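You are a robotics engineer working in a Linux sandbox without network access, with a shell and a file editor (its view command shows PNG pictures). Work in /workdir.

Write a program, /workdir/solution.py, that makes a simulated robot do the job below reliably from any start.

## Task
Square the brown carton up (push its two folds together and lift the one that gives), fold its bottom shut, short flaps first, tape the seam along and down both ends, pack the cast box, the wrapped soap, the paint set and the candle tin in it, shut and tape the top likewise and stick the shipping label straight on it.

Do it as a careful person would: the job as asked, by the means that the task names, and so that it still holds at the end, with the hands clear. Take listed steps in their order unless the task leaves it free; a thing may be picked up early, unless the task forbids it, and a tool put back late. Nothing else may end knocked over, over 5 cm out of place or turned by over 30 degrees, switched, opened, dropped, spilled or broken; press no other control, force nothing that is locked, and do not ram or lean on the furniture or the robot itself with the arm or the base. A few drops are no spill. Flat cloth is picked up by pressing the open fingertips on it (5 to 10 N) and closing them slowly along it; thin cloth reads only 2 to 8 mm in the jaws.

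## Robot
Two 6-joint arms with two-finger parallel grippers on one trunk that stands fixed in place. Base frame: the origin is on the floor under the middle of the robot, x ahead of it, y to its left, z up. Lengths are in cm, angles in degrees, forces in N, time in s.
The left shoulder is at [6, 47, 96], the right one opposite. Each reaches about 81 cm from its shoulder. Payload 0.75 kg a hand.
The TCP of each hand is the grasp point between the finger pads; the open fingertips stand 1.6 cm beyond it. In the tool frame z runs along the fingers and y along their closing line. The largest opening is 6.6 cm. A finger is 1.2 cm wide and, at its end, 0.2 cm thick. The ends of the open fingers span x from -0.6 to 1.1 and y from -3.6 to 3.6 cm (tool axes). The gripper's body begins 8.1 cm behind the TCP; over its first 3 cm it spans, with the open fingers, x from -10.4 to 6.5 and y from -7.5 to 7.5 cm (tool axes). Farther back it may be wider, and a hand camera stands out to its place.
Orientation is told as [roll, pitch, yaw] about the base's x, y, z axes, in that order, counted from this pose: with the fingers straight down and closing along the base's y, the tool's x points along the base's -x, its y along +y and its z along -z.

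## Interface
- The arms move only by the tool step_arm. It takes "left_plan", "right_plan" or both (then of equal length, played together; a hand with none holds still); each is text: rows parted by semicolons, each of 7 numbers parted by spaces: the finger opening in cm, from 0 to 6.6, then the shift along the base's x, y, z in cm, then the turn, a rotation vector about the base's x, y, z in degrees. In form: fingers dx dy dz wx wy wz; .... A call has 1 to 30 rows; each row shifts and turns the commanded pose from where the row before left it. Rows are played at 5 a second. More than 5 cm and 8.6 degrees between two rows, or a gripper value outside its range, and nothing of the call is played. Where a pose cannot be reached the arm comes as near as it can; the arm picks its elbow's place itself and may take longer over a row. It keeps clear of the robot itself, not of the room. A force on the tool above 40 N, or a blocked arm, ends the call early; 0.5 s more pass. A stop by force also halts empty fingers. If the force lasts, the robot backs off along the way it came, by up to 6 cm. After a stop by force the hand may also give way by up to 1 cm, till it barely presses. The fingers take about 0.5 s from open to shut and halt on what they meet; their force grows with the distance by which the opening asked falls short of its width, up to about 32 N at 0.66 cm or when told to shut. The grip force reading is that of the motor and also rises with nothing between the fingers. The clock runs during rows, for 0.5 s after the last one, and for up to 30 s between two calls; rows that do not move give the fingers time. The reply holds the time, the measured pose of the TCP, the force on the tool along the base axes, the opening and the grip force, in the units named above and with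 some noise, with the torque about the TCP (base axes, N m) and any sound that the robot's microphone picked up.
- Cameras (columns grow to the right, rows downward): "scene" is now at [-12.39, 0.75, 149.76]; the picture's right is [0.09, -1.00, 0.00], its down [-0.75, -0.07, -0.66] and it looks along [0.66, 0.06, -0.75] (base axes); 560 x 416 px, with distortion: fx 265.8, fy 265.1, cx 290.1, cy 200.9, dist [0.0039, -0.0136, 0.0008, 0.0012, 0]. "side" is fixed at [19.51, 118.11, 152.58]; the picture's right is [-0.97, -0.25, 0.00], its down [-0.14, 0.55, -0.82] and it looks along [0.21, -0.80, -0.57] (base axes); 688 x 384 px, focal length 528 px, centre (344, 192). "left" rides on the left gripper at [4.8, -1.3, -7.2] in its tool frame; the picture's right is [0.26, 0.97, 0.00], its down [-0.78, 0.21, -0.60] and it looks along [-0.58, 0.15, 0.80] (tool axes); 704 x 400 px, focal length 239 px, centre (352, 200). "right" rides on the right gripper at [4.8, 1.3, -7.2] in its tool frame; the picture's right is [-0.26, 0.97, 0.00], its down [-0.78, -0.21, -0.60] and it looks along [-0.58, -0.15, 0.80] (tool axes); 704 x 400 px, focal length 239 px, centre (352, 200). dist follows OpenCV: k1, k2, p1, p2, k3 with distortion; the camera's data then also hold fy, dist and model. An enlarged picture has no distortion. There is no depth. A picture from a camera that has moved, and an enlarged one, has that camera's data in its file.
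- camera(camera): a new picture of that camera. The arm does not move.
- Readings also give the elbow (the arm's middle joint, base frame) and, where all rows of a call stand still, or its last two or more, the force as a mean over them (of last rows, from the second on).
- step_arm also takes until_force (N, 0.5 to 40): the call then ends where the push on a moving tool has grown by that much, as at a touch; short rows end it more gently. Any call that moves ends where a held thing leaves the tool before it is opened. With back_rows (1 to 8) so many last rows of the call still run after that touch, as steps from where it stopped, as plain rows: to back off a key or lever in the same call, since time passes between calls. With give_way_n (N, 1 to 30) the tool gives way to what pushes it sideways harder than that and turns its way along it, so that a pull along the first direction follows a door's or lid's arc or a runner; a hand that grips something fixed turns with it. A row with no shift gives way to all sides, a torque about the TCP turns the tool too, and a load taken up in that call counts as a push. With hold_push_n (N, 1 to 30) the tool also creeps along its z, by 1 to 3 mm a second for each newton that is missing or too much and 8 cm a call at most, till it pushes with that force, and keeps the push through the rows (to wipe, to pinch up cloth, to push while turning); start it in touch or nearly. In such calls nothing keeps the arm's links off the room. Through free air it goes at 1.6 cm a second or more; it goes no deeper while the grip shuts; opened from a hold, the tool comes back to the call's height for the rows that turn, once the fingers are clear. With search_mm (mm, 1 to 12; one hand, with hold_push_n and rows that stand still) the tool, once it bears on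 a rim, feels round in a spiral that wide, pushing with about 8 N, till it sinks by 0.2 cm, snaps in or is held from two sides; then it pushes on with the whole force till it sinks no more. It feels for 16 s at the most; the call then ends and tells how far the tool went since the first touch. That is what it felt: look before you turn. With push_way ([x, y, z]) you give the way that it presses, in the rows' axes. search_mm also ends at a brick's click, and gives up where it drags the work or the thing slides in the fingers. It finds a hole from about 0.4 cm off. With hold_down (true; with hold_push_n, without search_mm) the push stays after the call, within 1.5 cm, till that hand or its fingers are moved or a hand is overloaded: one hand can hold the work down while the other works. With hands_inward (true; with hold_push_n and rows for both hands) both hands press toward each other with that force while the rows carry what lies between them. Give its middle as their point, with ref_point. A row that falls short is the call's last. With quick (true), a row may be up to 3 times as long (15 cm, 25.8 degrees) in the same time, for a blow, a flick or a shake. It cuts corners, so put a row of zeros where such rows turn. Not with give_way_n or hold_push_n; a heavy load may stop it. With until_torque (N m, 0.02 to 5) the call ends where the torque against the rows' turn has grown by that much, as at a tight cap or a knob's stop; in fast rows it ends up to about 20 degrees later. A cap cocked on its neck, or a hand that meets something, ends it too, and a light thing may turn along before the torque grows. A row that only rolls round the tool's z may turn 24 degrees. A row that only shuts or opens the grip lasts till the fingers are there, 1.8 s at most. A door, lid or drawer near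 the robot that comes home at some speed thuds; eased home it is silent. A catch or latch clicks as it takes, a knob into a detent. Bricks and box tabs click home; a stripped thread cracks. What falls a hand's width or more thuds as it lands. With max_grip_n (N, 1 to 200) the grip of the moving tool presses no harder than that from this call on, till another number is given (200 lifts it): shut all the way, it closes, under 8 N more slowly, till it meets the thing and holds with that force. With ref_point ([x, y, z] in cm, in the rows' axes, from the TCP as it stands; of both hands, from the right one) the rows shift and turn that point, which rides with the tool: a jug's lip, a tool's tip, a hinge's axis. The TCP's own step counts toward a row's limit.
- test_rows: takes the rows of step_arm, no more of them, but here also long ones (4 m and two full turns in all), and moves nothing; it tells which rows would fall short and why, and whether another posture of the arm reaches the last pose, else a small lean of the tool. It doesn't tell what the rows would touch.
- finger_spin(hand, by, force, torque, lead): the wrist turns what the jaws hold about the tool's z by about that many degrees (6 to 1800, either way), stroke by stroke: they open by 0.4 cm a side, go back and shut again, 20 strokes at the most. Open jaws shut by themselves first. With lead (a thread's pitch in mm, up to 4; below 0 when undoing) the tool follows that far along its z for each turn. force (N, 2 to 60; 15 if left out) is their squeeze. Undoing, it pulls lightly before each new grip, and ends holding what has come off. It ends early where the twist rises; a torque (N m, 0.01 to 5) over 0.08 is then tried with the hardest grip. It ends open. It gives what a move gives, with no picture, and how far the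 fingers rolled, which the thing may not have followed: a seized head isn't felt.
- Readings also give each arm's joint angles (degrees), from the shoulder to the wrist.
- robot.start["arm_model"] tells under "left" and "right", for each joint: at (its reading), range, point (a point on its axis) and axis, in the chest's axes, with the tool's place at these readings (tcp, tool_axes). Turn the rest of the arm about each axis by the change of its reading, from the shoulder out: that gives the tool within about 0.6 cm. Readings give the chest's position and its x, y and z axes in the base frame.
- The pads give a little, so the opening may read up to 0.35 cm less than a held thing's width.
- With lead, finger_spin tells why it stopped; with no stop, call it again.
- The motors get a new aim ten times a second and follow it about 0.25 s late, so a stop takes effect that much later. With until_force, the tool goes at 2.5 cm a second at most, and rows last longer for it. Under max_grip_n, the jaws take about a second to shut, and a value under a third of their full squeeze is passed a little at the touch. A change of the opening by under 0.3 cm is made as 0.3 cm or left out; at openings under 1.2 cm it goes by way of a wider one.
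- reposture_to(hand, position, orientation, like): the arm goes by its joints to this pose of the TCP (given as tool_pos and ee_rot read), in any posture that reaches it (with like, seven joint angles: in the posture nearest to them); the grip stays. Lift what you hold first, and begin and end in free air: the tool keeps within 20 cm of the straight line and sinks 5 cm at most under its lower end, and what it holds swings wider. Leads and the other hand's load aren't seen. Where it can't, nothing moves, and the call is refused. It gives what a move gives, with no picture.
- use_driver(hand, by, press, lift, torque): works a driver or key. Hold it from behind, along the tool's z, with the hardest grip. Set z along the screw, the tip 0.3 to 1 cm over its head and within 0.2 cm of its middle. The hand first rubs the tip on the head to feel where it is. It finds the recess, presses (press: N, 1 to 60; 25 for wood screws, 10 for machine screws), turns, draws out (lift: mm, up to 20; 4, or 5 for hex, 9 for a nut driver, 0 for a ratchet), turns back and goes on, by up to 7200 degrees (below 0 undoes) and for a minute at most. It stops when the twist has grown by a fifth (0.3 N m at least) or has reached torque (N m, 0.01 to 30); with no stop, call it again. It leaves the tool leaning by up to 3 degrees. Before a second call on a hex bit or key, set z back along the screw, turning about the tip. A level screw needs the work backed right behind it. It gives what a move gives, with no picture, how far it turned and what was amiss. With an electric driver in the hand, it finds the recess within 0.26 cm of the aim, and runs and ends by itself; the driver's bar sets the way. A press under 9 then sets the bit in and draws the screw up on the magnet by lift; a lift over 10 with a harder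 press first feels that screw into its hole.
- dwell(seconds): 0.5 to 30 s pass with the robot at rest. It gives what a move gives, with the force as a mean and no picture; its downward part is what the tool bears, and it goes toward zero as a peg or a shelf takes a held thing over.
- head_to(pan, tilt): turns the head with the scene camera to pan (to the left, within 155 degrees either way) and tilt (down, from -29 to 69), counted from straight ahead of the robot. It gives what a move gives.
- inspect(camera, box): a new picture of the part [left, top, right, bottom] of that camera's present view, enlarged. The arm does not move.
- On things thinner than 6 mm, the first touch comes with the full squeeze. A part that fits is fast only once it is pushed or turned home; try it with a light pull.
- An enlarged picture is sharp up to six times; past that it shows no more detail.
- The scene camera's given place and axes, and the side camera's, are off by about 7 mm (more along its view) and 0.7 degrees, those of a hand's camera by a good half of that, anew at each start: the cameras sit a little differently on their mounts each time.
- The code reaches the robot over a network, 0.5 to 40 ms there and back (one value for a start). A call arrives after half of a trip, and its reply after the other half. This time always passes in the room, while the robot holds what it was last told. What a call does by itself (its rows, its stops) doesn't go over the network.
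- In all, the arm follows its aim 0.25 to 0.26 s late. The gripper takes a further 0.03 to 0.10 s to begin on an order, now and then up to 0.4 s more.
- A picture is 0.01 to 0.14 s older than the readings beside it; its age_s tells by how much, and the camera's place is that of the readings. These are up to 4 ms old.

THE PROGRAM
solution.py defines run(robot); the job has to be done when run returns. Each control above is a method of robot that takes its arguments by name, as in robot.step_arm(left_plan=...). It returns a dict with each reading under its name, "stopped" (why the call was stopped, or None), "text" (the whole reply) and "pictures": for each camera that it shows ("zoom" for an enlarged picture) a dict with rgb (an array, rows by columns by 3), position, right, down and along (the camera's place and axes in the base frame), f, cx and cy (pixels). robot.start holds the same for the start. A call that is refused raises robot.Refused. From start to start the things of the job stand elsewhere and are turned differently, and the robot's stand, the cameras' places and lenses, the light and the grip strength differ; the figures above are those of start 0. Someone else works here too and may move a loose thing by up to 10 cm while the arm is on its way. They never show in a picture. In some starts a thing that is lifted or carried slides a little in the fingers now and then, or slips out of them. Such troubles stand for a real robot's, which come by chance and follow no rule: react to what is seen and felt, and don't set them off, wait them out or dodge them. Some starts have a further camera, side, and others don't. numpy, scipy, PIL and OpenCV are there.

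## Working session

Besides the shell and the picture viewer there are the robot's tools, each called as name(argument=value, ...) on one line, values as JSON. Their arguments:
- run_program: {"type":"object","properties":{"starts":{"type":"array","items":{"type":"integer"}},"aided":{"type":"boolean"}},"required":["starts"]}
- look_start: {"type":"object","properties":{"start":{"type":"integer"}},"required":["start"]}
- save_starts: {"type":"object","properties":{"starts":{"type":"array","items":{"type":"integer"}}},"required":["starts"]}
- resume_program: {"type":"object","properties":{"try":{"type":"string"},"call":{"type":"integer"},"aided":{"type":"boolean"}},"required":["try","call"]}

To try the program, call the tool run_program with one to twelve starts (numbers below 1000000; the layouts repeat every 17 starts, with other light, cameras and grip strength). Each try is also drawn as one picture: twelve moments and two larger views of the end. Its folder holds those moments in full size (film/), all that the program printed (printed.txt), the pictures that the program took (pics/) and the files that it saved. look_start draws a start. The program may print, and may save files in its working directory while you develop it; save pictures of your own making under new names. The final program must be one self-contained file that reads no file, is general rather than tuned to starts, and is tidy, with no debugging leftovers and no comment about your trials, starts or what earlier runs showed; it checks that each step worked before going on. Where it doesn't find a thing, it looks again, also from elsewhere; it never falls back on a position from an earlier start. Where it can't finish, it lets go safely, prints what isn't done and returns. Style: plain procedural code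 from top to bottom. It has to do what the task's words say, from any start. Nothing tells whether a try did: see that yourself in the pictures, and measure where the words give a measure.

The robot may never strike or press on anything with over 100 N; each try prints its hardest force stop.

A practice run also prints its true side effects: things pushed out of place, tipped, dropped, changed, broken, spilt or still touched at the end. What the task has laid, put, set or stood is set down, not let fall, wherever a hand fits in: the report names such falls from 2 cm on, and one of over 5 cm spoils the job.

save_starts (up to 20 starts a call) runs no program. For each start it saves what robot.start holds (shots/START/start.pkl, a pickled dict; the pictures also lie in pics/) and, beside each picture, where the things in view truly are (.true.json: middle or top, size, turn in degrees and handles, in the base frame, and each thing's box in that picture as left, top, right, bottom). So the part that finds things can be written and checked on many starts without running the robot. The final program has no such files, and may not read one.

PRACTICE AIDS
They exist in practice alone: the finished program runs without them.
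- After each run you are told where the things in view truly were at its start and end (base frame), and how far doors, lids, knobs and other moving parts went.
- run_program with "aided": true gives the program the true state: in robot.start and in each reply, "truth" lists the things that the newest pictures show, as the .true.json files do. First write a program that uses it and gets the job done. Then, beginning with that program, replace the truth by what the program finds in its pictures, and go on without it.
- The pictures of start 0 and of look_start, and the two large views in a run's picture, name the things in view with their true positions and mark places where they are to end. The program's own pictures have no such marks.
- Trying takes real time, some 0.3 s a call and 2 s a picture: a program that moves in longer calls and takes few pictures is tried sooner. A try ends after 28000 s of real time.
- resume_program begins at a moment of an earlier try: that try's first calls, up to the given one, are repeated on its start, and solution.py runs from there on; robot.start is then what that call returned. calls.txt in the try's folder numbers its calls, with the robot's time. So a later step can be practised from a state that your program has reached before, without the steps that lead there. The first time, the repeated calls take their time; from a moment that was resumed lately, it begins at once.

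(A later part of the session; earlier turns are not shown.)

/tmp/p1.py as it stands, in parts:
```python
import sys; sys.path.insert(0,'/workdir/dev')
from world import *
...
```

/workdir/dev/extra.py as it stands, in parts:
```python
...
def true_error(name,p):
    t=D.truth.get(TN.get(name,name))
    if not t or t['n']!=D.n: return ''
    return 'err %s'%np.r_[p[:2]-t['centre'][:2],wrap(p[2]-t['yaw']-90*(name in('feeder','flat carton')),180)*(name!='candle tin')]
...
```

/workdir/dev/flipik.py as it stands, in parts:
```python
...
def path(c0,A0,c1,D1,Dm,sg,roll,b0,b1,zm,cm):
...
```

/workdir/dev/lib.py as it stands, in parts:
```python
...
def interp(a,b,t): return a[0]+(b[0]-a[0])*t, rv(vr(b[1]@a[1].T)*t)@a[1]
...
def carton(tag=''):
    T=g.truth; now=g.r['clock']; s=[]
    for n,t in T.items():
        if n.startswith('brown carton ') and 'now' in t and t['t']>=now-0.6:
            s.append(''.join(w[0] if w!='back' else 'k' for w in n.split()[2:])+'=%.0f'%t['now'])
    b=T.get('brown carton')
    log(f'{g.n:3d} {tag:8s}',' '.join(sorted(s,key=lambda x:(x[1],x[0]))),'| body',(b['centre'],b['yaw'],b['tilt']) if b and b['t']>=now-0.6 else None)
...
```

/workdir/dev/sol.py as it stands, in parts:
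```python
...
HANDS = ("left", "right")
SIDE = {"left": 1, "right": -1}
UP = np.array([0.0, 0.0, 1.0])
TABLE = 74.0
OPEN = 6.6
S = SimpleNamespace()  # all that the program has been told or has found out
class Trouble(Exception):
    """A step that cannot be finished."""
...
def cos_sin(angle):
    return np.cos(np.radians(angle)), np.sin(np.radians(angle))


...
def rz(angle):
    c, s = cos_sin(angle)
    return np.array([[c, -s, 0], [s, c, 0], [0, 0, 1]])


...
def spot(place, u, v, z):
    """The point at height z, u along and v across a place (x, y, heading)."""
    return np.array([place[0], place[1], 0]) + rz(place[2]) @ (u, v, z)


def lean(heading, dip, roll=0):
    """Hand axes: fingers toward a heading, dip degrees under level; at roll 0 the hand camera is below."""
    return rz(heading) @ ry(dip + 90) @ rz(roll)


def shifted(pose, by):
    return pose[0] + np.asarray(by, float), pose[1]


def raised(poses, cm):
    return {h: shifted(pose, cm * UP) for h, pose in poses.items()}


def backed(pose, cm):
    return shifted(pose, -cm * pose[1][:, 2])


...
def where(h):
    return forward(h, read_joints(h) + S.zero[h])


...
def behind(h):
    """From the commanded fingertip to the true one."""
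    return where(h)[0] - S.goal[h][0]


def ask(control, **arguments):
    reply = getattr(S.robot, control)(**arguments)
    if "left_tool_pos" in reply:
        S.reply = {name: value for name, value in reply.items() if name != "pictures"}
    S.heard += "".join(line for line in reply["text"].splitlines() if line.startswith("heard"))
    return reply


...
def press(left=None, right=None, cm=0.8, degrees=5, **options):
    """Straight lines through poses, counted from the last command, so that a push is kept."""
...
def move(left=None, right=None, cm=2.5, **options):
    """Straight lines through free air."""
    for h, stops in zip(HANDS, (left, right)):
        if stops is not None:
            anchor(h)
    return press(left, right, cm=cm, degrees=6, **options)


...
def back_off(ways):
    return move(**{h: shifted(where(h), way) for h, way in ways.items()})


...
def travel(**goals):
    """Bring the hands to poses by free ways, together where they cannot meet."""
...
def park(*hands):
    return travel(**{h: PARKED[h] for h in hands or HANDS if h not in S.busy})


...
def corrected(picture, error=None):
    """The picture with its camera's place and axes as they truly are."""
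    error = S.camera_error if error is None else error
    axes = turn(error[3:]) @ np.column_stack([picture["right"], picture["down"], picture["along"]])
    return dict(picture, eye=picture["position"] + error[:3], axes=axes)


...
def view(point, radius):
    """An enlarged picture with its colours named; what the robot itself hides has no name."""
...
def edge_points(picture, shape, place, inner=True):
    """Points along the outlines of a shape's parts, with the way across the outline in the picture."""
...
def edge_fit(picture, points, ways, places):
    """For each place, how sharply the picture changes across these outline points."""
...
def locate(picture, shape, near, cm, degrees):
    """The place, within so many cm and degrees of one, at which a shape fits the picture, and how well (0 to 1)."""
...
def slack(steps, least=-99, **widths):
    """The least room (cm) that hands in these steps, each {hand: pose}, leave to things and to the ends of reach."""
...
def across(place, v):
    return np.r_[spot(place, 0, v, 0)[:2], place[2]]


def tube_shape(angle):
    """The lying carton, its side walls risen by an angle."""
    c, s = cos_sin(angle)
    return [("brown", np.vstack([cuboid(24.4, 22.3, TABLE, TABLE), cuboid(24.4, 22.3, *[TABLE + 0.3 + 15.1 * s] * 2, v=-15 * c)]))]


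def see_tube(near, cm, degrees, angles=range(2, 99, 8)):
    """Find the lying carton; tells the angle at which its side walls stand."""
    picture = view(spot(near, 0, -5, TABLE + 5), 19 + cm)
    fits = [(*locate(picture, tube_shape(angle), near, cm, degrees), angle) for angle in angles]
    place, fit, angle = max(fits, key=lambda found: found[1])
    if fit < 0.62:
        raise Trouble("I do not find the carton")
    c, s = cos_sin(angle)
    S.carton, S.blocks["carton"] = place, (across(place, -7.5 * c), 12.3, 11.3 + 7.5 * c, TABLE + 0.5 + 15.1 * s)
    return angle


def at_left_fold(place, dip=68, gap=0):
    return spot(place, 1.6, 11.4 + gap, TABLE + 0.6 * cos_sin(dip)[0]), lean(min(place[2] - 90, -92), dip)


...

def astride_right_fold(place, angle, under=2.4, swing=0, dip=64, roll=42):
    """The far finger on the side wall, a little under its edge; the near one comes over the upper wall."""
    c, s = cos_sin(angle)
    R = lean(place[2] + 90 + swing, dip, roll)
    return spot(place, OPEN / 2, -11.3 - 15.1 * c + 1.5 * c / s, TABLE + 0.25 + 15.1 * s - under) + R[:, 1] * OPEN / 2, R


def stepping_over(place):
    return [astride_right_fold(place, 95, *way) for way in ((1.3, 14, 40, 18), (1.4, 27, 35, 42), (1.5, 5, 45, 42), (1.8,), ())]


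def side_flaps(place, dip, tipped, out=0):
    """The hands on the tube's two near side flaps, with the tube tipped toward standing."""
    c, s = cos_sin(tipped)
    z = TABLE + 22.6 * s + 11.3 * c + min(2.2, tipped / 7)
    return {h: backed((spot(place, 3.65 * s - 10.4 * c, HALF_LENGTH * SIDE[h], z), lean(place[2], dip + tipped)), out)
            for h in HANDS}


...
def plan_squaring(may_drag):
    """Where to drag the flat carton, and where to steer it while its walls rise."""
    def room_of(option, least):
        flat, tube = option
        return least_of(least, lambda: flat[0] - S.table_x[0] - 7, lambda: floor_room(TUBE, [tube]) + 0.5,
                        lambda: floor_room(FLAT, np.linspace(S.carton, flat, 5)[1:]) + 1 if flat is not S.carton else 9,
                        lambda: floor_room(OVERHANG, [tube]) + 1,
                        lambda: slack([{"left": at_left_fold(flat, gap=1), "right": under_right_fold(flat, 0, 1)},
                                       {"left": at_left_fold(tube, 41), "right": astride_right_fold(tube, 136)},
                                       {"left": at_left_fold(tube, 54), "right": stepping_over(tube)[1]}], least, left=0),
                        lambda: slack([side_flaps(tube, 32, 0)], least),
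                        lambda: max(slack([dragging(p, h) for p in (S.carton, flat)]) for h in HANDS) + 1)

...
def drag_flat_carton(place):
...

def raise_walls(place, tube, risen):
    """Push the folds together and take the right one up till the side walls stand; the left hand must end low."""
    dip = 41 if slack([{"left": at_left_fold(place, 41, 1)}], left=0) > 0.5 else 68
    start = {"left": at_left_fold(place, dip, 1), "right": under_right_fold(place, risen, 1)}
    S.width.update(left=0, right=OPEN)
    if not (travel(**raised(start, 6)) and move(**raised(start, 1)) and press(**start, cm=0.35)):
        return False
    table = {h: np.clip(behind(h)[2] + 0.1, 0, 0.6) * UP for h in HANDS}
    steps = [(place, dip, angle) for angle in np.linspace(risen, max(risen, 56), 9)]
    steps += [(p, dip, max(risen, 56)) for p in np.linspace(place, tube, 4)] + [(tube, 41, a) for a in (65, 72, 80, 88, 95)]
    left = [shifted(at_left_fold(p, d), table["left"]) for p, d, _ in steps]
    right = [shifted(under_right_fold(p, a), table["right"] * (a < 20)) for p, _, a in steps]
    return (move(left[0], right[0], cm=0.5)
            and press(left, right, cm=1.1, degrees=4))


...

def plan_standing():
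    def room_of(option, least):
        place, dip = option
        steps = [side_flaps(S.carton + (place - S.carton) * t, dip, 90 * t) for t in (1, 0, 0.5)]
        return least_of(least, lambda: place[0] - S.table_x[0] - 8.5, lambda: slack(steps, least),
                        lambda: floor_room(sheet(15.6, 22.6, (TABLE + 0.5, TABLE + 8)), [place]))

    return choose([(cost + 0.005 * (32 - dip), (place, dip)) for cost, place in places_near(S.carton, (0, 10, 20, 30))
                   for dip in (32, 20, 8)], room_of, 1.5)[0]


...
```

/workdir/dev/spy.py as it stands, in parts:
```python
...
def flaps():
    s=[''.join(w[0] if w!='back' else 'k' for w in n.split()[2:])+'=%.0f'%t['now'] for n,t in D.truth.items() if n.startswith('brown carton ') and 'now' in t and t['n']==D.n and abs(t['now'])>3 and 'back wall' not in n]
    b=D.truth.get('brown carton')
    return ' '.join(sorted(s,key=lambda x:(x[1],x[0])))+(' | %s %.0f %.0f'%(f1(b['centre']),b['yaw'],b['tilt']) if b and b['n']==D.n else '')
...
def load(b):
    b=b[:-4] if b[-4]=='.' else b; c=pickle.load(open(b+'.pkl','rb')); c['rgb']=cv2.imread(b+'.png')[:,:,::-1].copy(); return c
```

View /workdir/v/a.png

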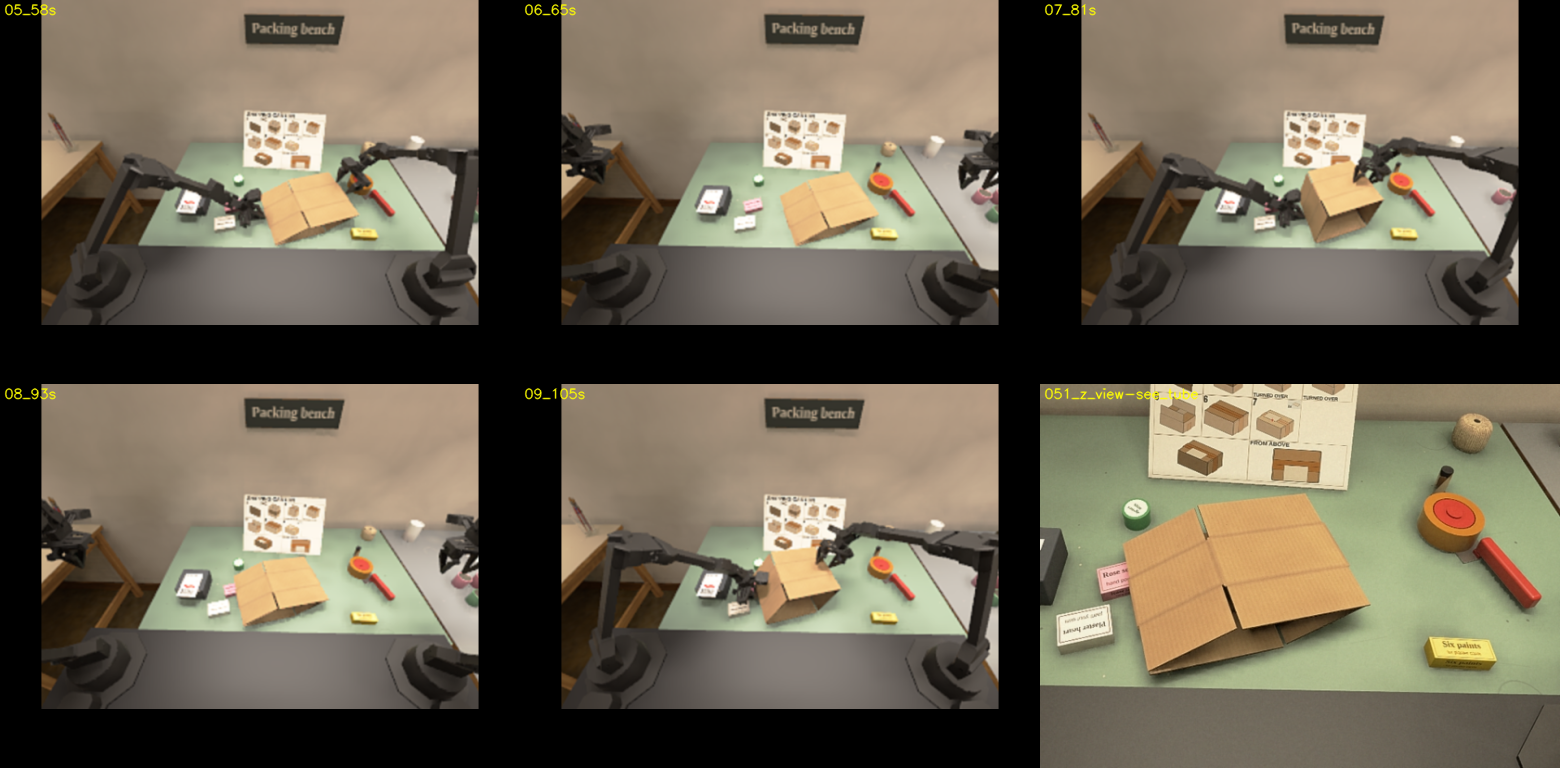

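```bash
cd /workdir && cat dev/src/20_camera.py dev/src/40_see.py
```

```text
# ---------------------------------------------------------------- the head camera
def corrected(picture, error=None):
    """The picture with its camera's place and axes as they truly are."""
    error = S.camera_error if error is None else error
    axes = turn(error[3:]) @ np.column_stack([picture["right"], picture["down"], picture["along"]])
    return dict(picture, eye=picture["position"] + error[:3], axes=axes)


def project(picture, points):
    local = (np.atleast_2d(points) - picture["eye"]) @ picture["axes"]
    return local[:, :2] / local[:, 2:] * picture["f"] + (picture["cx"], picture["cy"])


def on_level(picture, pixels, z):
    flat = (np.atleast_2d(pixels) - (picture["cx"], picture["cy"])) / picture["f"]
    rays = np.column_stack([flat, np.ones(len(flat))]) @ picture["axes"].T
    return picture["eye"] + rays * ((z - picture["eye"][2]) / rays[:, 2:])


def zoom(point, radius):
    """An enlarged picture that shows radius cm above and below a point."""
    view = corrected(S.view)
    rows, columns = S.view_size
    u, v = project(view, point)[0]
    high = min(view["f"] * radius / ((point - view["eye"]) @ view["axes"][:, 2]), rows / 2 - 1)
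    wide = high * columns / rows
    u, v = np.clip(u, wide, columns - wide), np.clip(v, high, rows - high)
    box = [int(u - wide), int(v - high), int(u + wide), int(v + high)]
    return corrected(ask("inspect", camera="scene", box=box)["pictures"]["zoom"])


def aim_head(pan, tilt):
    ask("head_to", pan=pan, tilt=tilt)
    picture = ask("camera", camera="scene")["pictures"]["scene"]
    S.view_size = picture["rgb"].shape[:2]
    S.view = {name: value for name, value in picture.items() if name != "rgb"}


def begin(robot):
    S.robot, S.heard, S.places, S.taken, S.flaps, S.busy = robot, "", {}, set(), {}, set()
    S.reply = {name: value for name, value in robot.start.items() if name != "pictures"}
    S.zero, S.lag = ({h: np.zeros(6) for h in HANDS} for _ in range(2))
    S.goal, S.aim, S.width, S.load = {}, {}, {h: OPEN for h in HANDS}, {h: [] for h in HANDS}
    S.camera_error, S.table_tone = np.zeros(6), np.array([-0.08, -0.18, 5.25])
    S.blocks = dict(ROOM, unknown=((40, 0, 0), 200, 200, TABLE + 8), behind=((83, 0, 0), 20, 100, 125.0))
    for h in HANDS:
        anchor(h)
    aim_head(0, 42)


# ---------------------------------------------------------------- finding things
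COLOURS = {  # logarithms of red to green, blue to green and brightness, each against those of the table top
    "table": [(0, 0, 0), (-0.02, -0.05, -0.4), (-0.03, -0.08, -0.8)],
    "white": [(0.09, 0.15, 0.3), (0.05, 0.13, 0.05), (0.11, 0.04, -0.3)],
    "pink": [(0.13, 0.22, 0.05), (0.27, 0.2, 0.1), (0.43, 0.17, -0.4)],
    "yellow": [(0.12, -0.39, 0.2), (0.06, -0.25, 0.05), (0.23, -0.69, -0.6)],
    "green": [(-0.27, -0.24, -0.5), (-0.2, -0.15, -0.1)],
    "brown": [(0.34, -0.17, 0), (0.16, -0.15, 0), (0.33, -0.24, -0.6), (0.35, -0.25, -1.2)],
    "orange": [(0.43, -0.48, -0.6), (0.38, -0.45, -0.1), (0.65, -0.4, -0.5)],
    "red": [(0.85, 0, -0.9), (1.05, 0, -0.7), (0.7, 0.05, -0.5)],
    "dark": [(0.08, 0.08, -1.0), (0.07, 0.17, -0.7), (0.12, 0.1, -1.6), (0.22, -0.15, -2.0)]}
MISTAKEN = {"pink": "white", "yellow": "brown", "orange": "yellow", "brown": "orange"}  # what glare makes of a colour


def cuboid(length, width, bottom, top, u=0, v=0):
    return grid((u - length / 2, u + length / 2), (v - width / 2, v + width / 2), (bottom, top))


def drum(radius, bottom, top, u=0, v=0):
    return np.array([(u + radius * np.cos(a), v + radius * np.sin(a), z)
                     for a in np.arange(24) * np.pi / 12 for z in (bottom, top)])


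GOODS = {"wrapped soap": (7.8, 5.2, 2.6), "paint set": (9.2, 3.4, 3.2), "cast box": (8.4, 5.4, 3.0),
         "candle tin": (5.4, 5.4, 3.7)}
SHAPES = {  # a shape is a list of convex parts, each with its colour
    name: [(colour, cuboid(*GOODS[name][:2], z, TABLE + GOODS[name][2])) for z in (TABLE, TABLE + GOODS[name][2])]
    for name, colour in (("wrapped soap", "pink"), ("paint set", "yellow"), ("cast box", "white"))}
SHAPES["candle tin"] = [("white", drum(2.25, 77.7, 77.7)), ("green", drum(2.7, TABLE, 77.7))]
SHAPES["feeder"] = [("white", cuboid(11.4, 7.6, 81.5, 81.5, u=-2.6)), ("dark", cuboid(11.6, 11.8, TABLE, 81.4))]
SHAPES["tape gun"] = [("red", drum(3.7, 79.5, 79.5, 3.8, 0.75)), ("orange", drum(5.45, 74.4, 79.3, 3.8, 0.75)),
                      ("red", cuboid(13, 2.1, 75.3, 78.5, -8.8, -1.72))]
FOOTPRINTS = {name: [(0, 0, *size)] for name, size in GOODS.items()}  # u, v, length, width, height
FOOTPRINTS["feeder"] = [(0, 0, 12, 11.8, 7.5), (-6, 0, 4.6, 7.6, 7.5)]
FOOTPRINTS["tape gun"] = [(3.8, 0.75, 10.4, 10.4, 5.8), (-8.8, -1.72, 13, 2.4, 4.6), (11.5, -3.5, 7.6, 5.6, 5.6)]
CUBE = cuboid(6, 6, -3, 3)


def view(point, radius):
    """An enlarged picture with its colours named; what the robot itself hides has no name."""
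    picture = zoom(np.array(point, float), radius)
    image = np.log(cv2.GaussianBlur(picture["rgb"].astype(np.float32), (0, 0), 1) + 8)
    tones = np.dstack([image[..., 0] - image[..., 1], image[..., 2] - image[..., 1], image[..., 1]])
    greenish = tones[(tones[..., 1] < -0.08) & (tones[..., 2] > 4.4)]
    if len(greenish) > 1000:
        greenish = greenish[greenish[:, 0] < np.percentile(greenish[:, 0], 10) + 0.05]
        if np.median(greenish[:, 0]) < 0.03:
            S.table_tone = np.median(greenish, axis=0)
    names, samples = zip(*[(i, tone) for i, kind in enumerate(COLOURS.values()) for tone in kind])
    weights = np.float32([1, 1, 0.22])
    gaps = [((tones - np.float32(S.table_tone + tone)) * weights) ** 2 @ ONES for tone in samples]
    picture["colours"] = np.array(names, np.uint8)[np.argmin(gaps, axis=0)]
    picture["bare"] = cv2.morphologyEx(np.uint8(picture["colours"] == 0) & (tones[..., 2] > S.table_tone[2] - 0.6),
                                       cv2.MORPH_OPEN, np.ones((5, 5)))
    picture["slopes"] = slopes(picture)
    hide(picture, grid((-5, 17.9), (-65, 65), (83,)))
    for h in HANDS:
        points = hand_points(where(h), opening(h))
        forearm = np.vstack([backed(where(h), 21)[0] + CUBE, S.reply[h + "_elbow"] + CUBE])
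        for part in (points[:16][0::2], points[:16][1::2], points[16:], forearm):
            hide(picture, part)
    return picture


def outline(picture, points):
    return cv2.convexHull(np.float32(project(picture, points)))[:, 0]


def hide(picture, points):
    cv2.fillConvexPoly(picture["colours"], np.int32(outline(picture, points)), 255)


def placed(points, place):
    return points @ rz(place[2]).T + (place[0], place[1], 0)


def pixels_at(picture, points, places):
    """Where points of a shape appear for each of many places: two tables, of columns and of rows."""
    u, v, z = points.T
    terms = np.column_stack([*cos_sin(places[:, 2]), places[:, :2], np.ones(len(places))]).astype(np.float32)
    local = [terms @ np.float32([a[0] * u + a[1] * v, a[1] * u - a[0] * v, a[0] + 0 * u, a[1] + 0 * u,
                                 a[2] * z - a @ picture["eye"]]) for a in picture["axes"].T]
    return [local[i] / local[2] * np.float32(picture["f"]) + np.float32(picture[c]) for i, c in enumerate(("cx", "cy"))]


def inner_points(picture, shape, place):
    """For each part, points in it that no earlier part of another colour covers."""
    parts = []
    for i, (colour, corners) in enumerate(shape):
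        points = np.random.default_rng(0).dirichlet(np.full(len(corners), 1.2 / len(corners)), 80) @ corners
        points += 0.06 * (corners.mean(axis=0) - points)
        for other, cover in shape[:i]:
            if other != colour:
                points = points[depth_in(picture, placed(cover, place), placed(points, place)) < 0]
        parts.append((colour, points))
    return parts


def rim_points(picture, shape, place):
    """Points just inside and just outside a brown shape's outline."""
    points, ways = edge_points(picture, shape, place, inner=False)
    points, ways = placed(points[::3], place), ways[::3]
    pixels, scale = project(picture, points), picture["f"] / np.linalg.norm(points[0] - picture["eye"])
    rims = [np.vstack([on_level(picture, pixels + ways * scale * side * cm, points[:, 2:]) for cm in (0.5, 1.6)])
            for side in (-1, 1)]
    return [(colour, (rim - spot(place, 0, 0, 0)) @ rz(place[2])) for colour, rim in zip(("brown", None), rims)]


def depth_in(picture, corners, points):
    """How many pixels deep points appear inside the outline of a part."""
    hull = outline(picture, corners)
    return np.array([cv2.pointPolygonTest(hull, tuple(pixel), True) for pixel in project(picture, points)])


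def colour_fit(picture, parts, places):
    """For each place, the share of a shape's points with the right colour; hidden ones count a little."""
    shares = []
    for colour, points in parts:
        seen = cv2.remap(picture["colours"], *pixels_at(picture, points, places), cv2.INTER_NEAREST, borderValue=255)
        worth = np.full(256, 0.4, np.float32)
        worth[:len(COLOURS)] = [name != "brown" if colour is None else (name == colour) + 0.5 * (name == MISTAKEN.get(colour))
                                for name in COLOURS]
        shares.append(worth[seen].mean(axis=1))
    return np.mean(shares, axis=0)


def edge_points(picture, shape, place, inner=True):
    """Points along the outlines of a shape's parts, with the way across the outline in the picture."""
    points, ways = [], []
    for i, (_, corners) in enumerate(shape):
        pixels = project(picture, placed(corners, place))
        hull = cv2.convexHull(np.float32(pixels), returnPoints=False)[:, 0]
        for a, b in zip(hull, np.roll(hull, -1)):
            along = pixels[b] - pixels[a]
            count = int(np.linalg.norm(along) / 5) + 1
            line = np.linspace(corners[a], corners[b], 2 * count + 1)[1::2]
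            for _, other in [] if inner else shape[:i] + shape[i + 1:]:
                line = line[depth_in(picture, placed(other, place), placed(line, place)) < 1] if len(line) else line
            points += list(line)
            ways += [np.array([along[1], -along[0]]) / (np.linalg.norm(along) + 1e-6)] * len(line)
    return np.array(points), np.float32(ways)


def edge_fit(picture, points, ways, places):
    """For each place, how sharply the picture changes across these outline points."""
    pixels = pixels_at(picture, points, places)
    right, down = (cv2.remap(slope, *pixels, cv2.INTER_LINEAR) for slope in picture["slopes"])
    slope = right * ways[:, :1] + down * ways[:, 1:]
    tint = slope - (slope @ ONES)[..., None] / 3
    shown = cv2.remap(picture["colours"], *pixels, cv2.INTER_NEAREST, borderValue=255) != 255
    return np.where(shown, np.tanh(4 * np.sqrt(slope**2 @ ONES) + 12 * np.sqrt(tint**2 @ ONES)), 0.2).mean(axis=1)


def around(place, cm, step, degrees, turn_step):
    shifts, turns = np.arange(-cm, cm + 0.001, step), np.arange(-degrees, degrees + 0.001, turn_step)
    return np.stack(np.meshgrid(shifts, shifts, turns), axis=-1).reshape(-1, 3) + place


def best_of(places, fit):
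    return places[np.argmax(np.concatenate([fit(part) for part in np.array_split(places, len(places) // 4000 + 1)]))]


def locate(picture, shape, near, cm, degrees):
    """The place, within so many cm and degrees of one, at which a shape fits the picture, and how well (0 to 1)."""
    place, inner = np.array(near, float), shape[0][0] != "brown"
    size = np.ptp(np.vstack([corners for _, corners in shape])[:, :2], axis=0).max()
    samples, stride = (inner_points, 12) if inner else (rim_points, 5)
    for span in ((cm, max(1, cm / 14), degrees, min(stride, degrees / 2) + 1e-6), (1.5, 0.5, min(stride, degrees), stride / 4)):
        parts = samples(picture, shape, place)
        place = best_of(around(place, *span), lambda places: colour_fit(picture, parts, places))
    twist = min(70 / size, degrees / 2)
    for step, count in ((0.2, 5), (0.06, 3)):
        points, ways = edge_points(picture, shape, place, inner)
        place = best_of(around(place, step * count, step, step * count * twist, step * twist + 1e-6),
                        lambda places: edge_fit(picture, points, ways, places) + 0.5 * colour_fit(picture, parts, places))
    return place, colour_fit(picture, samples(picture, shape, place), place[None])[0]


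def look_over_table():
    """Find the near edge of the table and the foot of the leaflet's board."""
    picture = view((50, -8, TABLE), 36)
    xs = np.arange(20, 90, 0.5)
    ys = np.arange(-50, 30, 0.5)
    pixels = pixels_at(picture, grid((0,), ys, (TABLE,)), grid(xs, (0,), (0,)))
    bare = cv2.remap(picture["bare"], *pixels, cv2.INTER_NEAREST).mean(axis=1)
    board = np.isin(cv2.remap(picture["colours"], *pixels, cv2.INTER_NEAREST), (1, 2))
    edge = xs[np.argmax(bare > 0.08)]
    row = np.argmax((board.mean(axis=1) > 0.3) & (xs > edge + 30) | (xs == xs[-1]))
    foot, middle = xs[row] - 1, np.median(ys[board[row:row + 4].any(axis=0)]) if board[row].any() else 0
    for i, top in enumerate((80, 86, 92, 101)):
        S.blocks["leaflet", i] = ((foot + 20 + 3.8 * i, middle, 0), 20, 25, top)
    S.table_x = (edge if edge > 24 else 18, foot)
    log('table', S.table_x, middle, D.truth.get('leaflet', {}).get('centre'))  #dev


def note(name, place):
    S.places[name] = place
    for i, (u, v, length, width, height) in enumerate(FOOTPRINTS[name]):
        S.blocks[name, i] = ((*spot(place, u, v, 0)[:2], place[2]), length / 2, width / 2, TABLE + height)


def forget(name):
    S.places.pop(name, None)
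    S.blocks = {key: block for key, block in S.blocks.items() if key[0] != name}


LYING = {"feeder": (1, 0, 60), "tape gun": (-1, 30, 60), "paint set": (-1, 0, 90), "candle tin": (1, 0, 0),
         "wrapped soap": (1, 0, 90), "cast box": (1, 0, 90)}  # side of the table, usual heading and its range


def survey(side):
    """Find all that lies on one side of the table; tells what is missing."""
    middle, missing = np.mean(S.table_x), []
    picture = view((middle + 1, 30 * side - 6, TABLE + 2), 27)
    table = cv2.convexHull(cv2.findNonZero(picture["bare"]))
    for name, (on_side, heading, degrees) in LYING.items():
        if on_side == side and name not in S.taken:
            if name == "cast box":
                picture["colours"][cv2.fillConvexPoly(0 * picture["bare"], table, 1) == 0] = 255
                hide(picture, grid((S.table_x[1], 95), (-60, 60), (TABLE,)))
            place, fit = locate(picture, SHAPES[name], (middle, 30 * side - 6, heading), 30, degrees)
            log('  saw', name, place, round(float(fit), 2), true_error(name, place))  #dev
            if fit < 0.55:
                missing.append(name)
                continue
            note(name, place)
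            for _, corners in SHAPES[name]:
                hide(picture, placed(corners, place))
    return missing


def survey_again(side):
    """Survey a side, and where something is missing once more with the hands parked."""
    missing = survey(side)
    if missing:
        park()
        missing = survey(side)
    if set(missing) - set(S.places):
        raise Trouble("I do not find the " + ", ".join(missing))


def look_again(name):
    """Find a thing anew, first near its last place; tells whether it has been moved."""
    before = S.places[name]
    for cm, degrees in ((2, 8), (12, 40)):
        place, fit = locate(view(spot(before, 0, 0, TABLE + 2), 7 + cm + 8 * (name == "tape gun")), SHAPES[name], before, cm, degrees)
        log('  again', name, place, true_error(name, place), '%.2f' % fit)  #dev
        if fit > 0.6:
            note(name, place)
            return
    park()
    survey_again(LYING[name][0])


def come_to(name, poses_at):
    """Bring a hand to a pose at a thing; it is looked at before and after, as it may be moved meanwhile."""
    look_again(name)
    travel(**poses_at(S.places[name]))
```

```bash
cd /workdir && cat dev/src/70_flaps.py dev/src/80_tape.py
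```

```text
# ---------------------------------------------------------------- the standing carton
# Its place has u toward the robot and v to the right. Flap angles count inward from upright.
BOTTOM_UP, UPRIGHT = 90.85, 83.4  # heights of the short flaps' hinges
STANDING = sheet(22.6, 15.6, (TABLE + 0.5, TABLE + 9.5))


def carton_shape():
    shape = [("brown", cuboid(22.4, 15.5, TABLE, S.flaps["hinge"] + 0.45))]
    for name, axis, side in (("short", 0, 1), ("short", 0, -1), ("left", 1, -1), ("right", 1, 1)):
        c, s = cos_sin(S.flaps[name])
        if c > 0.3:
            corners = np.array([(side * ((11.15, 7.7)[axis] - r * s), w * (7.4, 11.0)[axis], S.flaps["hinge"] + 0.35 * axis + r * c)
                                for r in (-2, FLAP) for w in (-1, 1)])
            shape.append(("brown", corners[:, (axis, 1 - axis, 2)]))
    return shape


def note_carton(place=None, **flaps):
    S.flaps.update(flaps)
    S.carton = S.carton if place is None else np.array(place, float)
    corners = np.vstack([corners for _, corners in carton_shape()])
    low, high = corners.min(axis=0), corners.max(axis=0)
    S.blocks["carton"] = (across(S.carton, (low[1] + high[1]) / 2), 11.3, (high[1] - low[1]) / 2, high[2])


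def find_carton(cm, degrees):
    place, fit = locate(view(spot(S.carton, 0, 0, TABLE + 9), 17 + cm), carton_shape(), S.carton, cm, degrees)
    log('  carton', place, true_carton(place), '%.2f' % fit, flaps())  #dev
    return place, fit


def see_carton():
    """Look for the carton with the hands out of the way, first where it should be."""
    park()
    for cm, degrees, enough in ((3, 8, 0.9), (14, 45, 0.9), (20, 90, 0.78)):
        place, fit = find_carton(cm, degrees)
        if fit > enough:
            return note_carton(place)
    raise Trouble("the carton does not stand as it should")


def moved(a, b):
    return np.hypot(*(a - b)[:2]) > 1.3 or abs(wrap(a[2] - b[2], 180)) > 5


def come_to_carton(poses_at):
    """Bring the hands to poses at the carton and look again from there, as it may have been moved meanwhile."""
    before = S.carton
    travel(**poses_at(before))
    if moved(find_carton(11, 15)[0], before):
        see_carton()
        travel(**poses_at(S.carton))


def pinching(place):
    return {"right": (spot(place, 0, HALF_WIDTH, S.flaps["hinge"] + 4.2), lean(place[2] + 180, 90))}


def way_room(place, least):
    """The room for sliding the carton to a place by its right flap."""
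    way = np.linspace(S.carton, place, 6)
    return least_of(least, lambda: place[0] - S.table_x[0] - 7, lambda: floor_room(STANDING, way[2:]) + 0.5,
                    lambda: slack([pinching(p) for p in way[2::3]], least))


def slide_carton(place, meanwhile=None):
    """Slide the carton to a place by its right flap."""
    S.width["right"] = OPEN
    come_to_carton(lambda p: raised(pinching(p), 7))
    move(**pinching(S.carton), cm=1.5)
    jaws(right=0)
    st('pinched', 'right')  #dev
    press(**per_hand([pinching(p) for p in np.linspace(S.carton, place, 9)[1:]]), cm=1.2, degrees=4)
    note_carton(place)
    if meanwhile:
        meanwhile()
    jaws(right=4)
    lift(6, "right")
    see_carton()


def bring_carton(room_of, headings):
    """Slide the carton to a place where some work has room, unless it has where it stands."""
    for _ in range(3):
        options = [(0, S.carton)] + [(0.7 + 0.3 * cost, place) for cost, place in places_near(S.carton, headings)]
        place, _ = choose(options, lambda place, least: least_of(
            least, lambda: room_of(place, least), lambda: way_room(place, least)))
        if not moved(place, S.carton):
            return
        slide_carton(place)


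# ---------------------------------------------------------------- folding the flaps
def at_short_flaps(place, angle, reach_out=3.4):
    """Open hands astride the end walls, the inner fingers on the short flaps."""
    c, s = cos_sin(angle)
    radius = np.interp(angle, (60, 130), (5.5, 4.5))
    return {h: (spot(place, side * (HALF_LENGTH - radius * s + reach_out), 1.5 * side, S.flaps["hinge"] + radius * c),
                lean(place[2] + 90 * side, 76)) for h, side in SIDE.items()}


def over_long_flap(angle):
    """Distance from the seam and height of a fingertip on a long flap."""
    c, s = cos_sin(angle)
    gap = 0.2 + 0.85 * abs(cos_sin(angle - 45)[1])
    return HALF_WIDTH - 6 * s + gap * c, S.flaps["hinge"] + 0.35 + 6 * c + gap * s


def at_long_flap(place, h, angle):
    v, z = over_long_flap(angle)
    return spot(place, 0, -SIDE[h] * v, z), lean(place[2] + 90 * SIDE[h], 45)


def holding_seam(place, angle):
    """The left hand at the near end, one finger on the left flap; when that is shut the other is on the right one."""
    v, z = over_long_flap(angle)
    return spot(place, 7.5, 1.6 - v, z), lean(place[2] + 180, 55)


def folding_room(place, least):
    steps = [{h: at_long_flap(place, h, angle) for h in HANDS} for angle in (105, 40, -25)]
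    steps += [at_short_flaps(place, angle) for angle in (-20, 130)] + [{"left": holding_seam(place, a)} for a in (20, 105)]
    return slack(steps, least - 0.5) + 0.5


def crease_short_flaps():
    """Fold both short flaps in and pinch them against the end walls, so that they stay down."""
    S.width.update(left=OPEN, right=OPEN)
    come_to_carton(lambda place: raised(at_short_flaps(place, -20), 6))
    move(**at_short_flaps(S.carton, -20), cm=1.5)
    press(**per_hand([at_short_flaps(S.carton, angle) for angle in range(-10, 131, 10)]), cm=1.1)
    st('130')  #dev
    for width, reach_out in ((4.5, 2.6), (2.6, 2.8), (1, 3.0)):
        S.width.update(left=width, right=width)
        press(**raised(at_short_flaps(S.carton, 130, reach_out), -0.5), cm=0.2, max_grip_n=20)
    ask("dwell", seconds=3)
    st('creased')  #dev
    S.width.update(left=OPEN, right=OPEN)
    press(**raised(at_short_flaps(S.carton, 130, 1.8), -0.3), cm=0.3, max_grip_n=200)
    move(**raised(at_short_flaps(S.carton, 130, 1.8), 14), cm=1.8)
    note_carton(short=95)


def fold_long_flaps():
    """Fold both long flaps and leave the left hand on the seam; tells whether they have come down."""
    first = min(-25, S.flaps["left"] - 20)
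    S.width.update(left=OPEN, right=OPEN)

    def outside(place):
        return {h: shifted(at_long_flap(place, h, angle), rz(place[2]) @ (0, -2.5 * SIDE[h], 1))
                for h, angle in zip(HANDS, (first, -25))}

    come_to_carton(outside)
    move(left=at_long_flap(S.carton, "left", first), right=at_long_flap(S.carton, "right", -25), cm=1.2)
    angles = np.arange(first, 106, 10)
    press(*[[at_long_flap(S.carton, h, max(angle, -25) if h == "right" else angle) for angle in angles] for h in HANDS], cm=1.1)
    press(*[at_long_flap(S.carton, h, 108) for h in HANDS])
    st('long', pos=True)  #dev
    if max(where(h)[0][2] for h in HANDS) > S.flaps["hinge"] + 1.8:
        press(*[[at_long_flap(S.carton, h, angle) for angle in range(90, -1, -15)] for h in HANDS], cm=1.5)
        lift(6, *HANDS)
        note_carton(left=30, right=30)
        return False
    press(left=[at_long_flap(S.carton, "left", angle) for angle in range(90, -1, -10)], cm=1.3)
    S.width["left"] = 3.2
    move(left=[shifted(S.goal["left"], rz(S.carton[2]) @ (2, -3, 5)), shifted(holding_seam(S.carton, 10), 5 * UP),
               holding_seam(S.carton, 10)])
    press(left=[holding_seam(S.carton, angle) for angle in range(20, 111, 10)], cm=1)
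    move(right=shifted(where("right"), rz(S.carton[2]) @ (0, 5, 7)), cm=1.5)
    note_carton(left=90, right=90)
    S.busy = {"left"}
    st('held', 'left', pos=True)  #dev
    return True


def fold_shut():
    for _ in range(2):
        crease_short_flaps()
        if fold_long_flaps():
            return
        see_carton()
    raise Trouble("the flaps do not fold shut")


# ---------------------------------------------------------------- taping
# In the gun's own frame x runs from the handle to the roller and z along the roller. Lifted by its
# handle, the gun swings between the fingers till the handle's end rests on the hand.
ROLLER, GRIP = np.array([14.15, -5.05, 0.1]), np.array([-5.3, -1.72, -1.4])
GUN_IN_HAND = rx(180) @ ry(48)
GUN_UPRIGHT = np.array([[0, -1, 0], [0, 0, 1], [-1, 0, 0]])
GUN = np.vstack([drum(5.45, -2.6, 2.6, 3.8, 0.75)[::3], cuboid(3, 5.5, -2.8, 2.8, 14, -3.6), cuboid(2, 2.2, -1.7, 1.7, -14.4, -1.72)])
HELD_GUN = (GUN - GRIP) @ GUN_IN_HAND.T - TCP_TO_TIP
# The stroke: the roller's u and its height over the seam, then the gun's forward lean, sideways tilt and swing.
BEFORE_FAR_END = [(-16, 2, 0, 0, 0), (-14.5, -4.9, -10, 0, 0)]
UP_FAR_END = [(-8.5, -4.9, -10, 0, 0), (-8.5, -1.4, -10, 0, 0)]
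ONTO_SEAM = [(-10, 0.1, -10, -3, 0), (-11, 1.2, -8, -8, 0), (-10, 1.1, 0, -12, 0), (-8, 0.2, 5, -12, 0), (-4, 0.2, 10, -12, 0)]
ALONG_SEAM = [(8.5, 0.2, 32, -12, 0)]
ROUND_NEAR_EDGE = [(11, 0.6, 45, -10, 3), (12.5, 0.6, 55, -6, 5), (13.5, 0.3, 75, 0, 5)]
DOWN_NEAR_END = [(9, 0.3, 75, 0, 5), (9, -2.6, 75, 0, 5)]
TEAR_OFF = [(14, -2.4, 72, 0, 5), (15, 0.6, 50, 0, 5), (15, 6, 40, 0, 0)]


def with_gun(place, stops, v=0):
    poses = []
    for u, height, forward_lean, tilt, swing in stops:
        axes = rz(place[2] + swing) @ rx(tilt) @ ry(forward_lean) @ GUN_UPRIGHT
        R = axes @ GUN_IN_HAND.T
        poses.append((spot(place, u, v, S.flaps["hinge"] + 0.55 + height) + axes @ (GRIP - ROLLER) + R @ TCP_TO_TIP, R))
    return poses


def pinning(place):
    return spot(place, -3, -5.3, S.flaps["hinge"] + 1.2), lean(place[2] + 90, 45)


def taping_room(place, least):
    far = with_gun(place, BEFORE_FAR_END)
    return least_of(least, lambda: slack([{"left": pinning(place)}] + [{"right": pose} for pose in far], least),
                    lambda: slack([{"right": pose} for pose in with_gun(place, ALONG_SEAM + DOWN_NEAR_END)], least - 1) + 1,
                    lambda: floor_room(hand_points(far[1], 2, [HELD_GUN]), [(0, 0, 0)]))


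def on_gun_handle(place):
    poses = [(spot(place, GRIP[0] + 0.3, GRIP[1], TABLE + 0.45), lean(place[2] + 180 + twist, 90)) for twist in (0, 3, 6, 9)]
    return next((pose for pose in poses if reach("right", pose) > 5), poses[-1])


def take_gun():
    for _ in range(3):
        S.width["right"] = OPEN
        come_to("tape gun", lambda place: {"right": shifted(on_gun_handle(place), 9 * UP)})
        S.gun_rest = S.places["tape gun"]
        if move(right=shifted(on_gun_handle(S.gun_rest), 5 * UP)) and move(right=on_gun_handle(S.gun_rest), cm=1):
            jaws(right=0)
            st('gun', 'right')  #dev
            if 1.6 < opening("right") < 2.8 and lift(22, "right") and opening("right") > 1.6:
                S.load["right"] = [HELD_GUN]
                forget("tape gun")
                gun_report('lifted')  #dev
                return
        jaws(right=OPEN)
        back_off({"right": 8 * UP})
        park("right")
    raise Trouble("I cannot take the tape gun")


def put_gun_back():
    rest = on_gun_handle(S.gun_rest)
    travel(right=shifted(rest, 22 * UP))
    press(right=shifted(rest, 0.5 * UP), cm=1.6)
    jaws(right=OPEN)
    S.load["right"] = []
    move(right=shifted(rest, 9 * UP))
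    note("tape gun", S.gun_rest)


def stroke(stops, v=0, cm=0.6):
    """Draw the gun through some stops; tells whether tape was heard coming off the roll."""
    S.heard = ""
    for stop in stops[:-1]:  #dev
        press(right=with_gun(S.carton, [stop], v), cm=cm, degrees=3)  #dev
        gun_report(str(stop))  #dev
    stops = stops[-1:]  #dev
    press(right=with_gun(S.carton, stops, v), cm=cm, degrees=3)
    gun_report(str(stops[-1]))  #dev
    return "rip" in S.heard


def tape_seam():
    """With the left hand on the shut flaps, tape up the far end, along the seam and down the near end."""
    take_gun()
    travel(right=with_gun(S.carton, BEFORE_FAR_END)[0])
    gun_report('up')  #dev
    move(right=with_gun(S.carton, BEFORE_FAR_END)[1], cm=1.5)
    gun_report('pre')  #dev
    stroke(UP_FAR_END)
    stroke(ONTO_SEAM)
    lift(4, "left")
    S.width["left"] = OPEN
    move(left=(spot(S.carton, 4, -14, S.flaps["hinge"] + 7), lean(S.carton[2] + 110, 42)))
    stroke(ALONG_SEAM, cm=0.9)
    move(left=[shifted(pinning(S.carton), 4 * UP), shifted(pinning(S.carton), 0.8 * UP)], cm=1.8)
    press(left=shifted(pinning(S.carton), -1.8 * UP), cm=0.7)
    st('pinned', 'left')  #dev
    stroke(ROUND_NEAR_EDGE)
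    stroke(DOWN_NEAR_END, cm=0.4)
    stroke(TEAR_OFF, cm=0.8)
    lift(6, "left")
    S.busy = set()
    park("left")
    put_gun_back()
    see_carton()
```

```bash
cd /workdir && python3 - <<'E'
import re
s=open('dev/src/60_square.py').read()
a=s.index('def see_tube'); b=s.index('def at_left_fold')
s=s[:a]+'''def see_tube(near, cm, degrees):
    """Find the lying carton; tells the angle at which its side walls stand."""
    picture = view(spot(near, 0, -5, TABLE + 5), 19 + cm)
    fits = []
    for angle in (2, *range(10, 50, 4), *range(50, 99, 8)):
        place, fit = locate(picture, tube_shape(angle), near, cm, degrees)
        sharpness = edge_fit(picture, *edge_points(picture, tube_shape(angle), place, False), place[None])[0]
        fits.append((fit + sharpness, fit, angle, place))
    _, fit, angle, place = max(fits, key=lambda found: found[0])
    log('  tube', angle, true_error('flat carton', place), '%.2f' % fit, flaps())  #dev
    if fit < 0.75:
        raise Trouble("I do not find the carton")
    c, s = cos_sin(angle)
    S.carton, S.blocks["carton"] = place, (across(place, -7.5 * c), 12.3, 11.3 + 7.5 * c, TABLE + 1 + 15.1 * s)
    return angle


'''+s[b:]
a=s.index('def astride_right_fold'); b=s.index('def side_flaps')
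s=s[:a]+'''def astride_right_fold(place, angle, gap=0):
    """One finger behind the upper edge of the side wall; the other comes down on the upper wall."""
    c, s = cos_sin(angle)
    radius, dip = np.interp(angle, (55, 80), (15.4, 14.5)), np.interp(angle, (35, 60), (55, 74))
    R = lean(place[2] + 90, dip, 90)
    v = -11.3 - radius * c + 1.85 / np.tan(np.radians(max(dip, angle))) - 2.6 * gap
    return spot(place, 0, v, TABLE - 1.45 + radius * s) + R[:, 1] * OPEN / 2, R


'''+s[b:]
s=s.replace('{"left": at_left_fold(tube, 54), "right": stepping_over(tube)[1]}','{"left": at_left_fold(tube, 54), "right": astride_right_fold(tube, 28, 1)}')
a=s.index('def raise_walls'); b=s.index('def plan_standing')
s=s[:a]+'''def raise_walls(place, tube, risen, right_hand):
    """Push the folds together and take the right one up till the side walls stand; the left hand must end low."""
    dip = 41 if slack([{"left": at_left_fold(place, 41, 1)}], left=0) > 0.5 else 68
    start = {"left": at_left_fold(place, dip, 1), "right": right_hand(place, risen, 1)}
    S.width.update(left=0, right=OPEN)
    if not (travel(**raised(start, 6)) and move(**raised(start, 1)) and press(**start, cm=0.35)):
        return False
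    st('down')  #dev
    table = {h: np.clip(behind(h)[2] + 0.1, 0, 0.6) * UP for h in HANDS}
    steps = [(place, dip, angle) for angle in np.linspace(risen, max(risen, 56), 9)]
    steps += [(p, dip, max(risen, 56)) for p in np.linspace(place, tube, 4)] + [(tube, 41, a) for a in (62, 70, 78, 86, 94)]
    left = [shifted(at_left_fold(p, d), table["left"]) for p, d, _ in steps]
    right = [shifted(right_hand(p, a), table["right"] * (a < 10)) for p, _, a in steps]
    return (move(left[0], right[0], cm=0.5)
            and (st('in') or 1)  #dev
            and press(left, right, cm=1.1, degrees=4) and np.linalg.norm(behind("right")) < 2.4)


def let_walls_back(tube, right_hand, angle, least):
    """Follow the walls as they spring back, so that they do not fling the carton."""
    move(right=[shifted(right_hand(tube, a, 0.4), 0.8 * UP) for a in np.arange(angle, least, -7)]
         + [shifted(right_hand(tube, least, 1), 1.5 * UP)], cm=1.5)


def fold_walls_over(tube):
    """Fold the side walls as far as they go, as they spring back by half a right angle."""
    press(left=[shifted(backed(S.goal["left"], cm), up * UP) for cm, up in ((3, 0.5), (9, 3), (14, 12))], cm=2)
    st('left', 'right')  #dev
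    if press(right=[astride_right_fold(tube, angle) for angle in range(96, 137, 5)], cm=1):
        st('136', 'right')  #dev
        ask("dwell", seconds=10)
        let_walls_back(tube, astride_right_fold, 130, 84)


def square_up():
    near, cm, degrees, drags = (np.mean(S.table_x) - 4, -3, 10), 18, 40, 0
    for _ in range(5):
        angle = see_tube(near, cm, degrees)
        if angle > 70:
            return
        near, tube = plan_squaring(angle < 8 and drags < 2)
        if near is not S.carton:
            drag_flat_carton(near)
            drags += 1
        else:
            right_hand = astride_right_fold if angle > 16 else under_right_fold
            risen = raise_walls(near, tube, angle * (angle > 16), right_hand)
            st('risen', *HANDS)  #dev
            if risen and angle > 16:
                fold_walls_over(tube)
            elif where("right")[0][2] > TABLE + 10:
                let_walls_back(tube, right_hand, 80, 25)
            near, S.blocks["carton"] = tube, (across(tube, -4), 12.3, 17, TABLE + 15.6)
        back_off({h: rz(near[2]) @ (0, 2 * SIDE[h], 4) for h in HANDS if where(h)[0][2] < 92})
        park()
        cm, degrees = 13, 30
    raise Trouble("the carton does not square up")


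'''+s[b:]
open('dev/src/60_square.py','w').write(s)
E
./build -u 3 && cat > /tmp/t1.py <<'E'
import sys,glob,time; sys.path.insert(0,'/workdir/dev')
import sol; from sol import *; from spy import load
import numpy as np
np.set_printoptions(precision=2,suppress=True)
for f in sorted(glob.glob('/workdir/runs/07[23]_*/my/*see_tube.png')):
    c=load(f); vars(S).update(c['S']); sol.zoom=lambda *a: sol.corrected(c)
    t=c['truth']['brown carton']; near=np.r_[t['centre'][:2],t['yaw']+90]+(1,1,2)
    pic=view((0,0,0),1); out=[]; t0=time.time()
    for angle in (2, *range(10, 50, 4), *range(50, 99, 8)):
        place, fit = locate(pic, tube_shape(angle), near, 13, 30)
        sh = edge_fit(pic, *edge_points(pic, tube_shape(angle), place, False), place[None])[0]
        out.append((fit+sh,fit,sh,angle))
    print(f.split('/')[3],f.split('/')[-1][:3],'%.0fs'%(time.time()-t0),' '.join('%d:%.2f+%.2f'%(a,fi,sh) for _,fi,sh,a in sorted(out)[::-1][:4]))
E
python3 /tmp/t1.py; cat /tmp/p1.py 2>/dev/null | head -30
```

```text
072_start141 031 1s 2:0.97+0.81 10:0.92+0.68 14:0.86+0.53 18:0.84+0.49
072_start141 041 1s 30:0.96+0.80 34:0.96+0.79 26:0.93+0.63 38:0.93+0.60
072_start141 053 1s 82:0.92+0.72 98:0.83+0.67 90:0.87+0.63 74:0.86+0.53
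073_start138 031 1s 2:0.91+0.75 10:0.87+0.65 14:0.88+0.58 18:0.83+0.62
073_start138 039 1s 2:0.85+0.73 10:0.87+0.62 14:0.83+0.52 18:0.80+0.52
073_start138 045 1s 2:0.88+0.73 10:0.87+0.61 14:0.83+0.53 18:0.80+0.51
073_start138 052 1s 2:0.88+0.73 10:0.87+0.62 14:0.83+0.53 18:0.80+0.50
073_start140 031 0s 2:1.00+0.81 10:0.97+0.69 14:0.92+0.56 18:0.90+0.53
073_start140 039 1s 2:0.80+0.56 10:0.77+0.50 14:0.75+0.49 18:0.74+0.49
073_start140 046 1s 2:0.80+0.57 10:0.76+0.50 14:0.75+0.49 18:0.74+0.49
073_start140 053 1s 2:0.80+0.57 10:0.77+0.50 14:0.75+0.49 18:0.74+0.49
073_start147 031 1s 2:0.99+0.82 10:0.95+0.66 14:0.90+0.55 18:0.88+0.51
073_start147 041 1s 30:0.99+0.82 26:0.97+0.73 34:0.98+0.70 22:0.88+0.59
073_start147 049 1s 38:0.99+0.80 34:0.99+0.80 30:0.95+0.63 42:0.95+0.58
073_start147 061 1s 90:0.95+0.81 82:0.95+0.73 98:0.91+0.68 74:0.84+0.51
073_start148 031 1s 2:0.95+0.78 10:0.89+0.60 14:0.86+0.47 58:0.75+0.46
073_start148 041 1s 30:0.99+0.80 34:0.97+0.74 26:0.97+0.68 38:0.92+0.61
073_start148 051 1s 34:0.94+0.62 30:0.93+0.60 38:0.90+0.58 26:0.92+0.56
073_start148 059 1s 34:0.93+0.66 38:0.93+0.61 30:0.91+0.60 26:0.89+0.56
import sys; sys.path.insert(0,'/workdir/dev')
from world import *
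for s in range(17):
    setup(s); t0=time.time(); c=S.carton
    f0,t0_=plan_squaring(False); r0=ROOMS[-1]
    flat,tube=plan_squaring(True); r=ROOMS[-1]
    S.carton=tube; place,dip=plan_standing()
    print(s,c,'nodrag %.1f'%r0,'|',flat-c,tube,'%.1f'%r,'| stand',place,dip,'%.1f'%ROOMS[-1],'t %.1f'%(time.time()-t0))
    if r<0.6:
        why([folds(flat,0,gap=1),folds(tube,90,41),folds(tube,90,54),{'right':folds(tube,140)['right']},side_flaps(tube,32,0)]); whyf(TUBE,[tube],'tube'); whyf(OVERHANG,[tube],'over')
```

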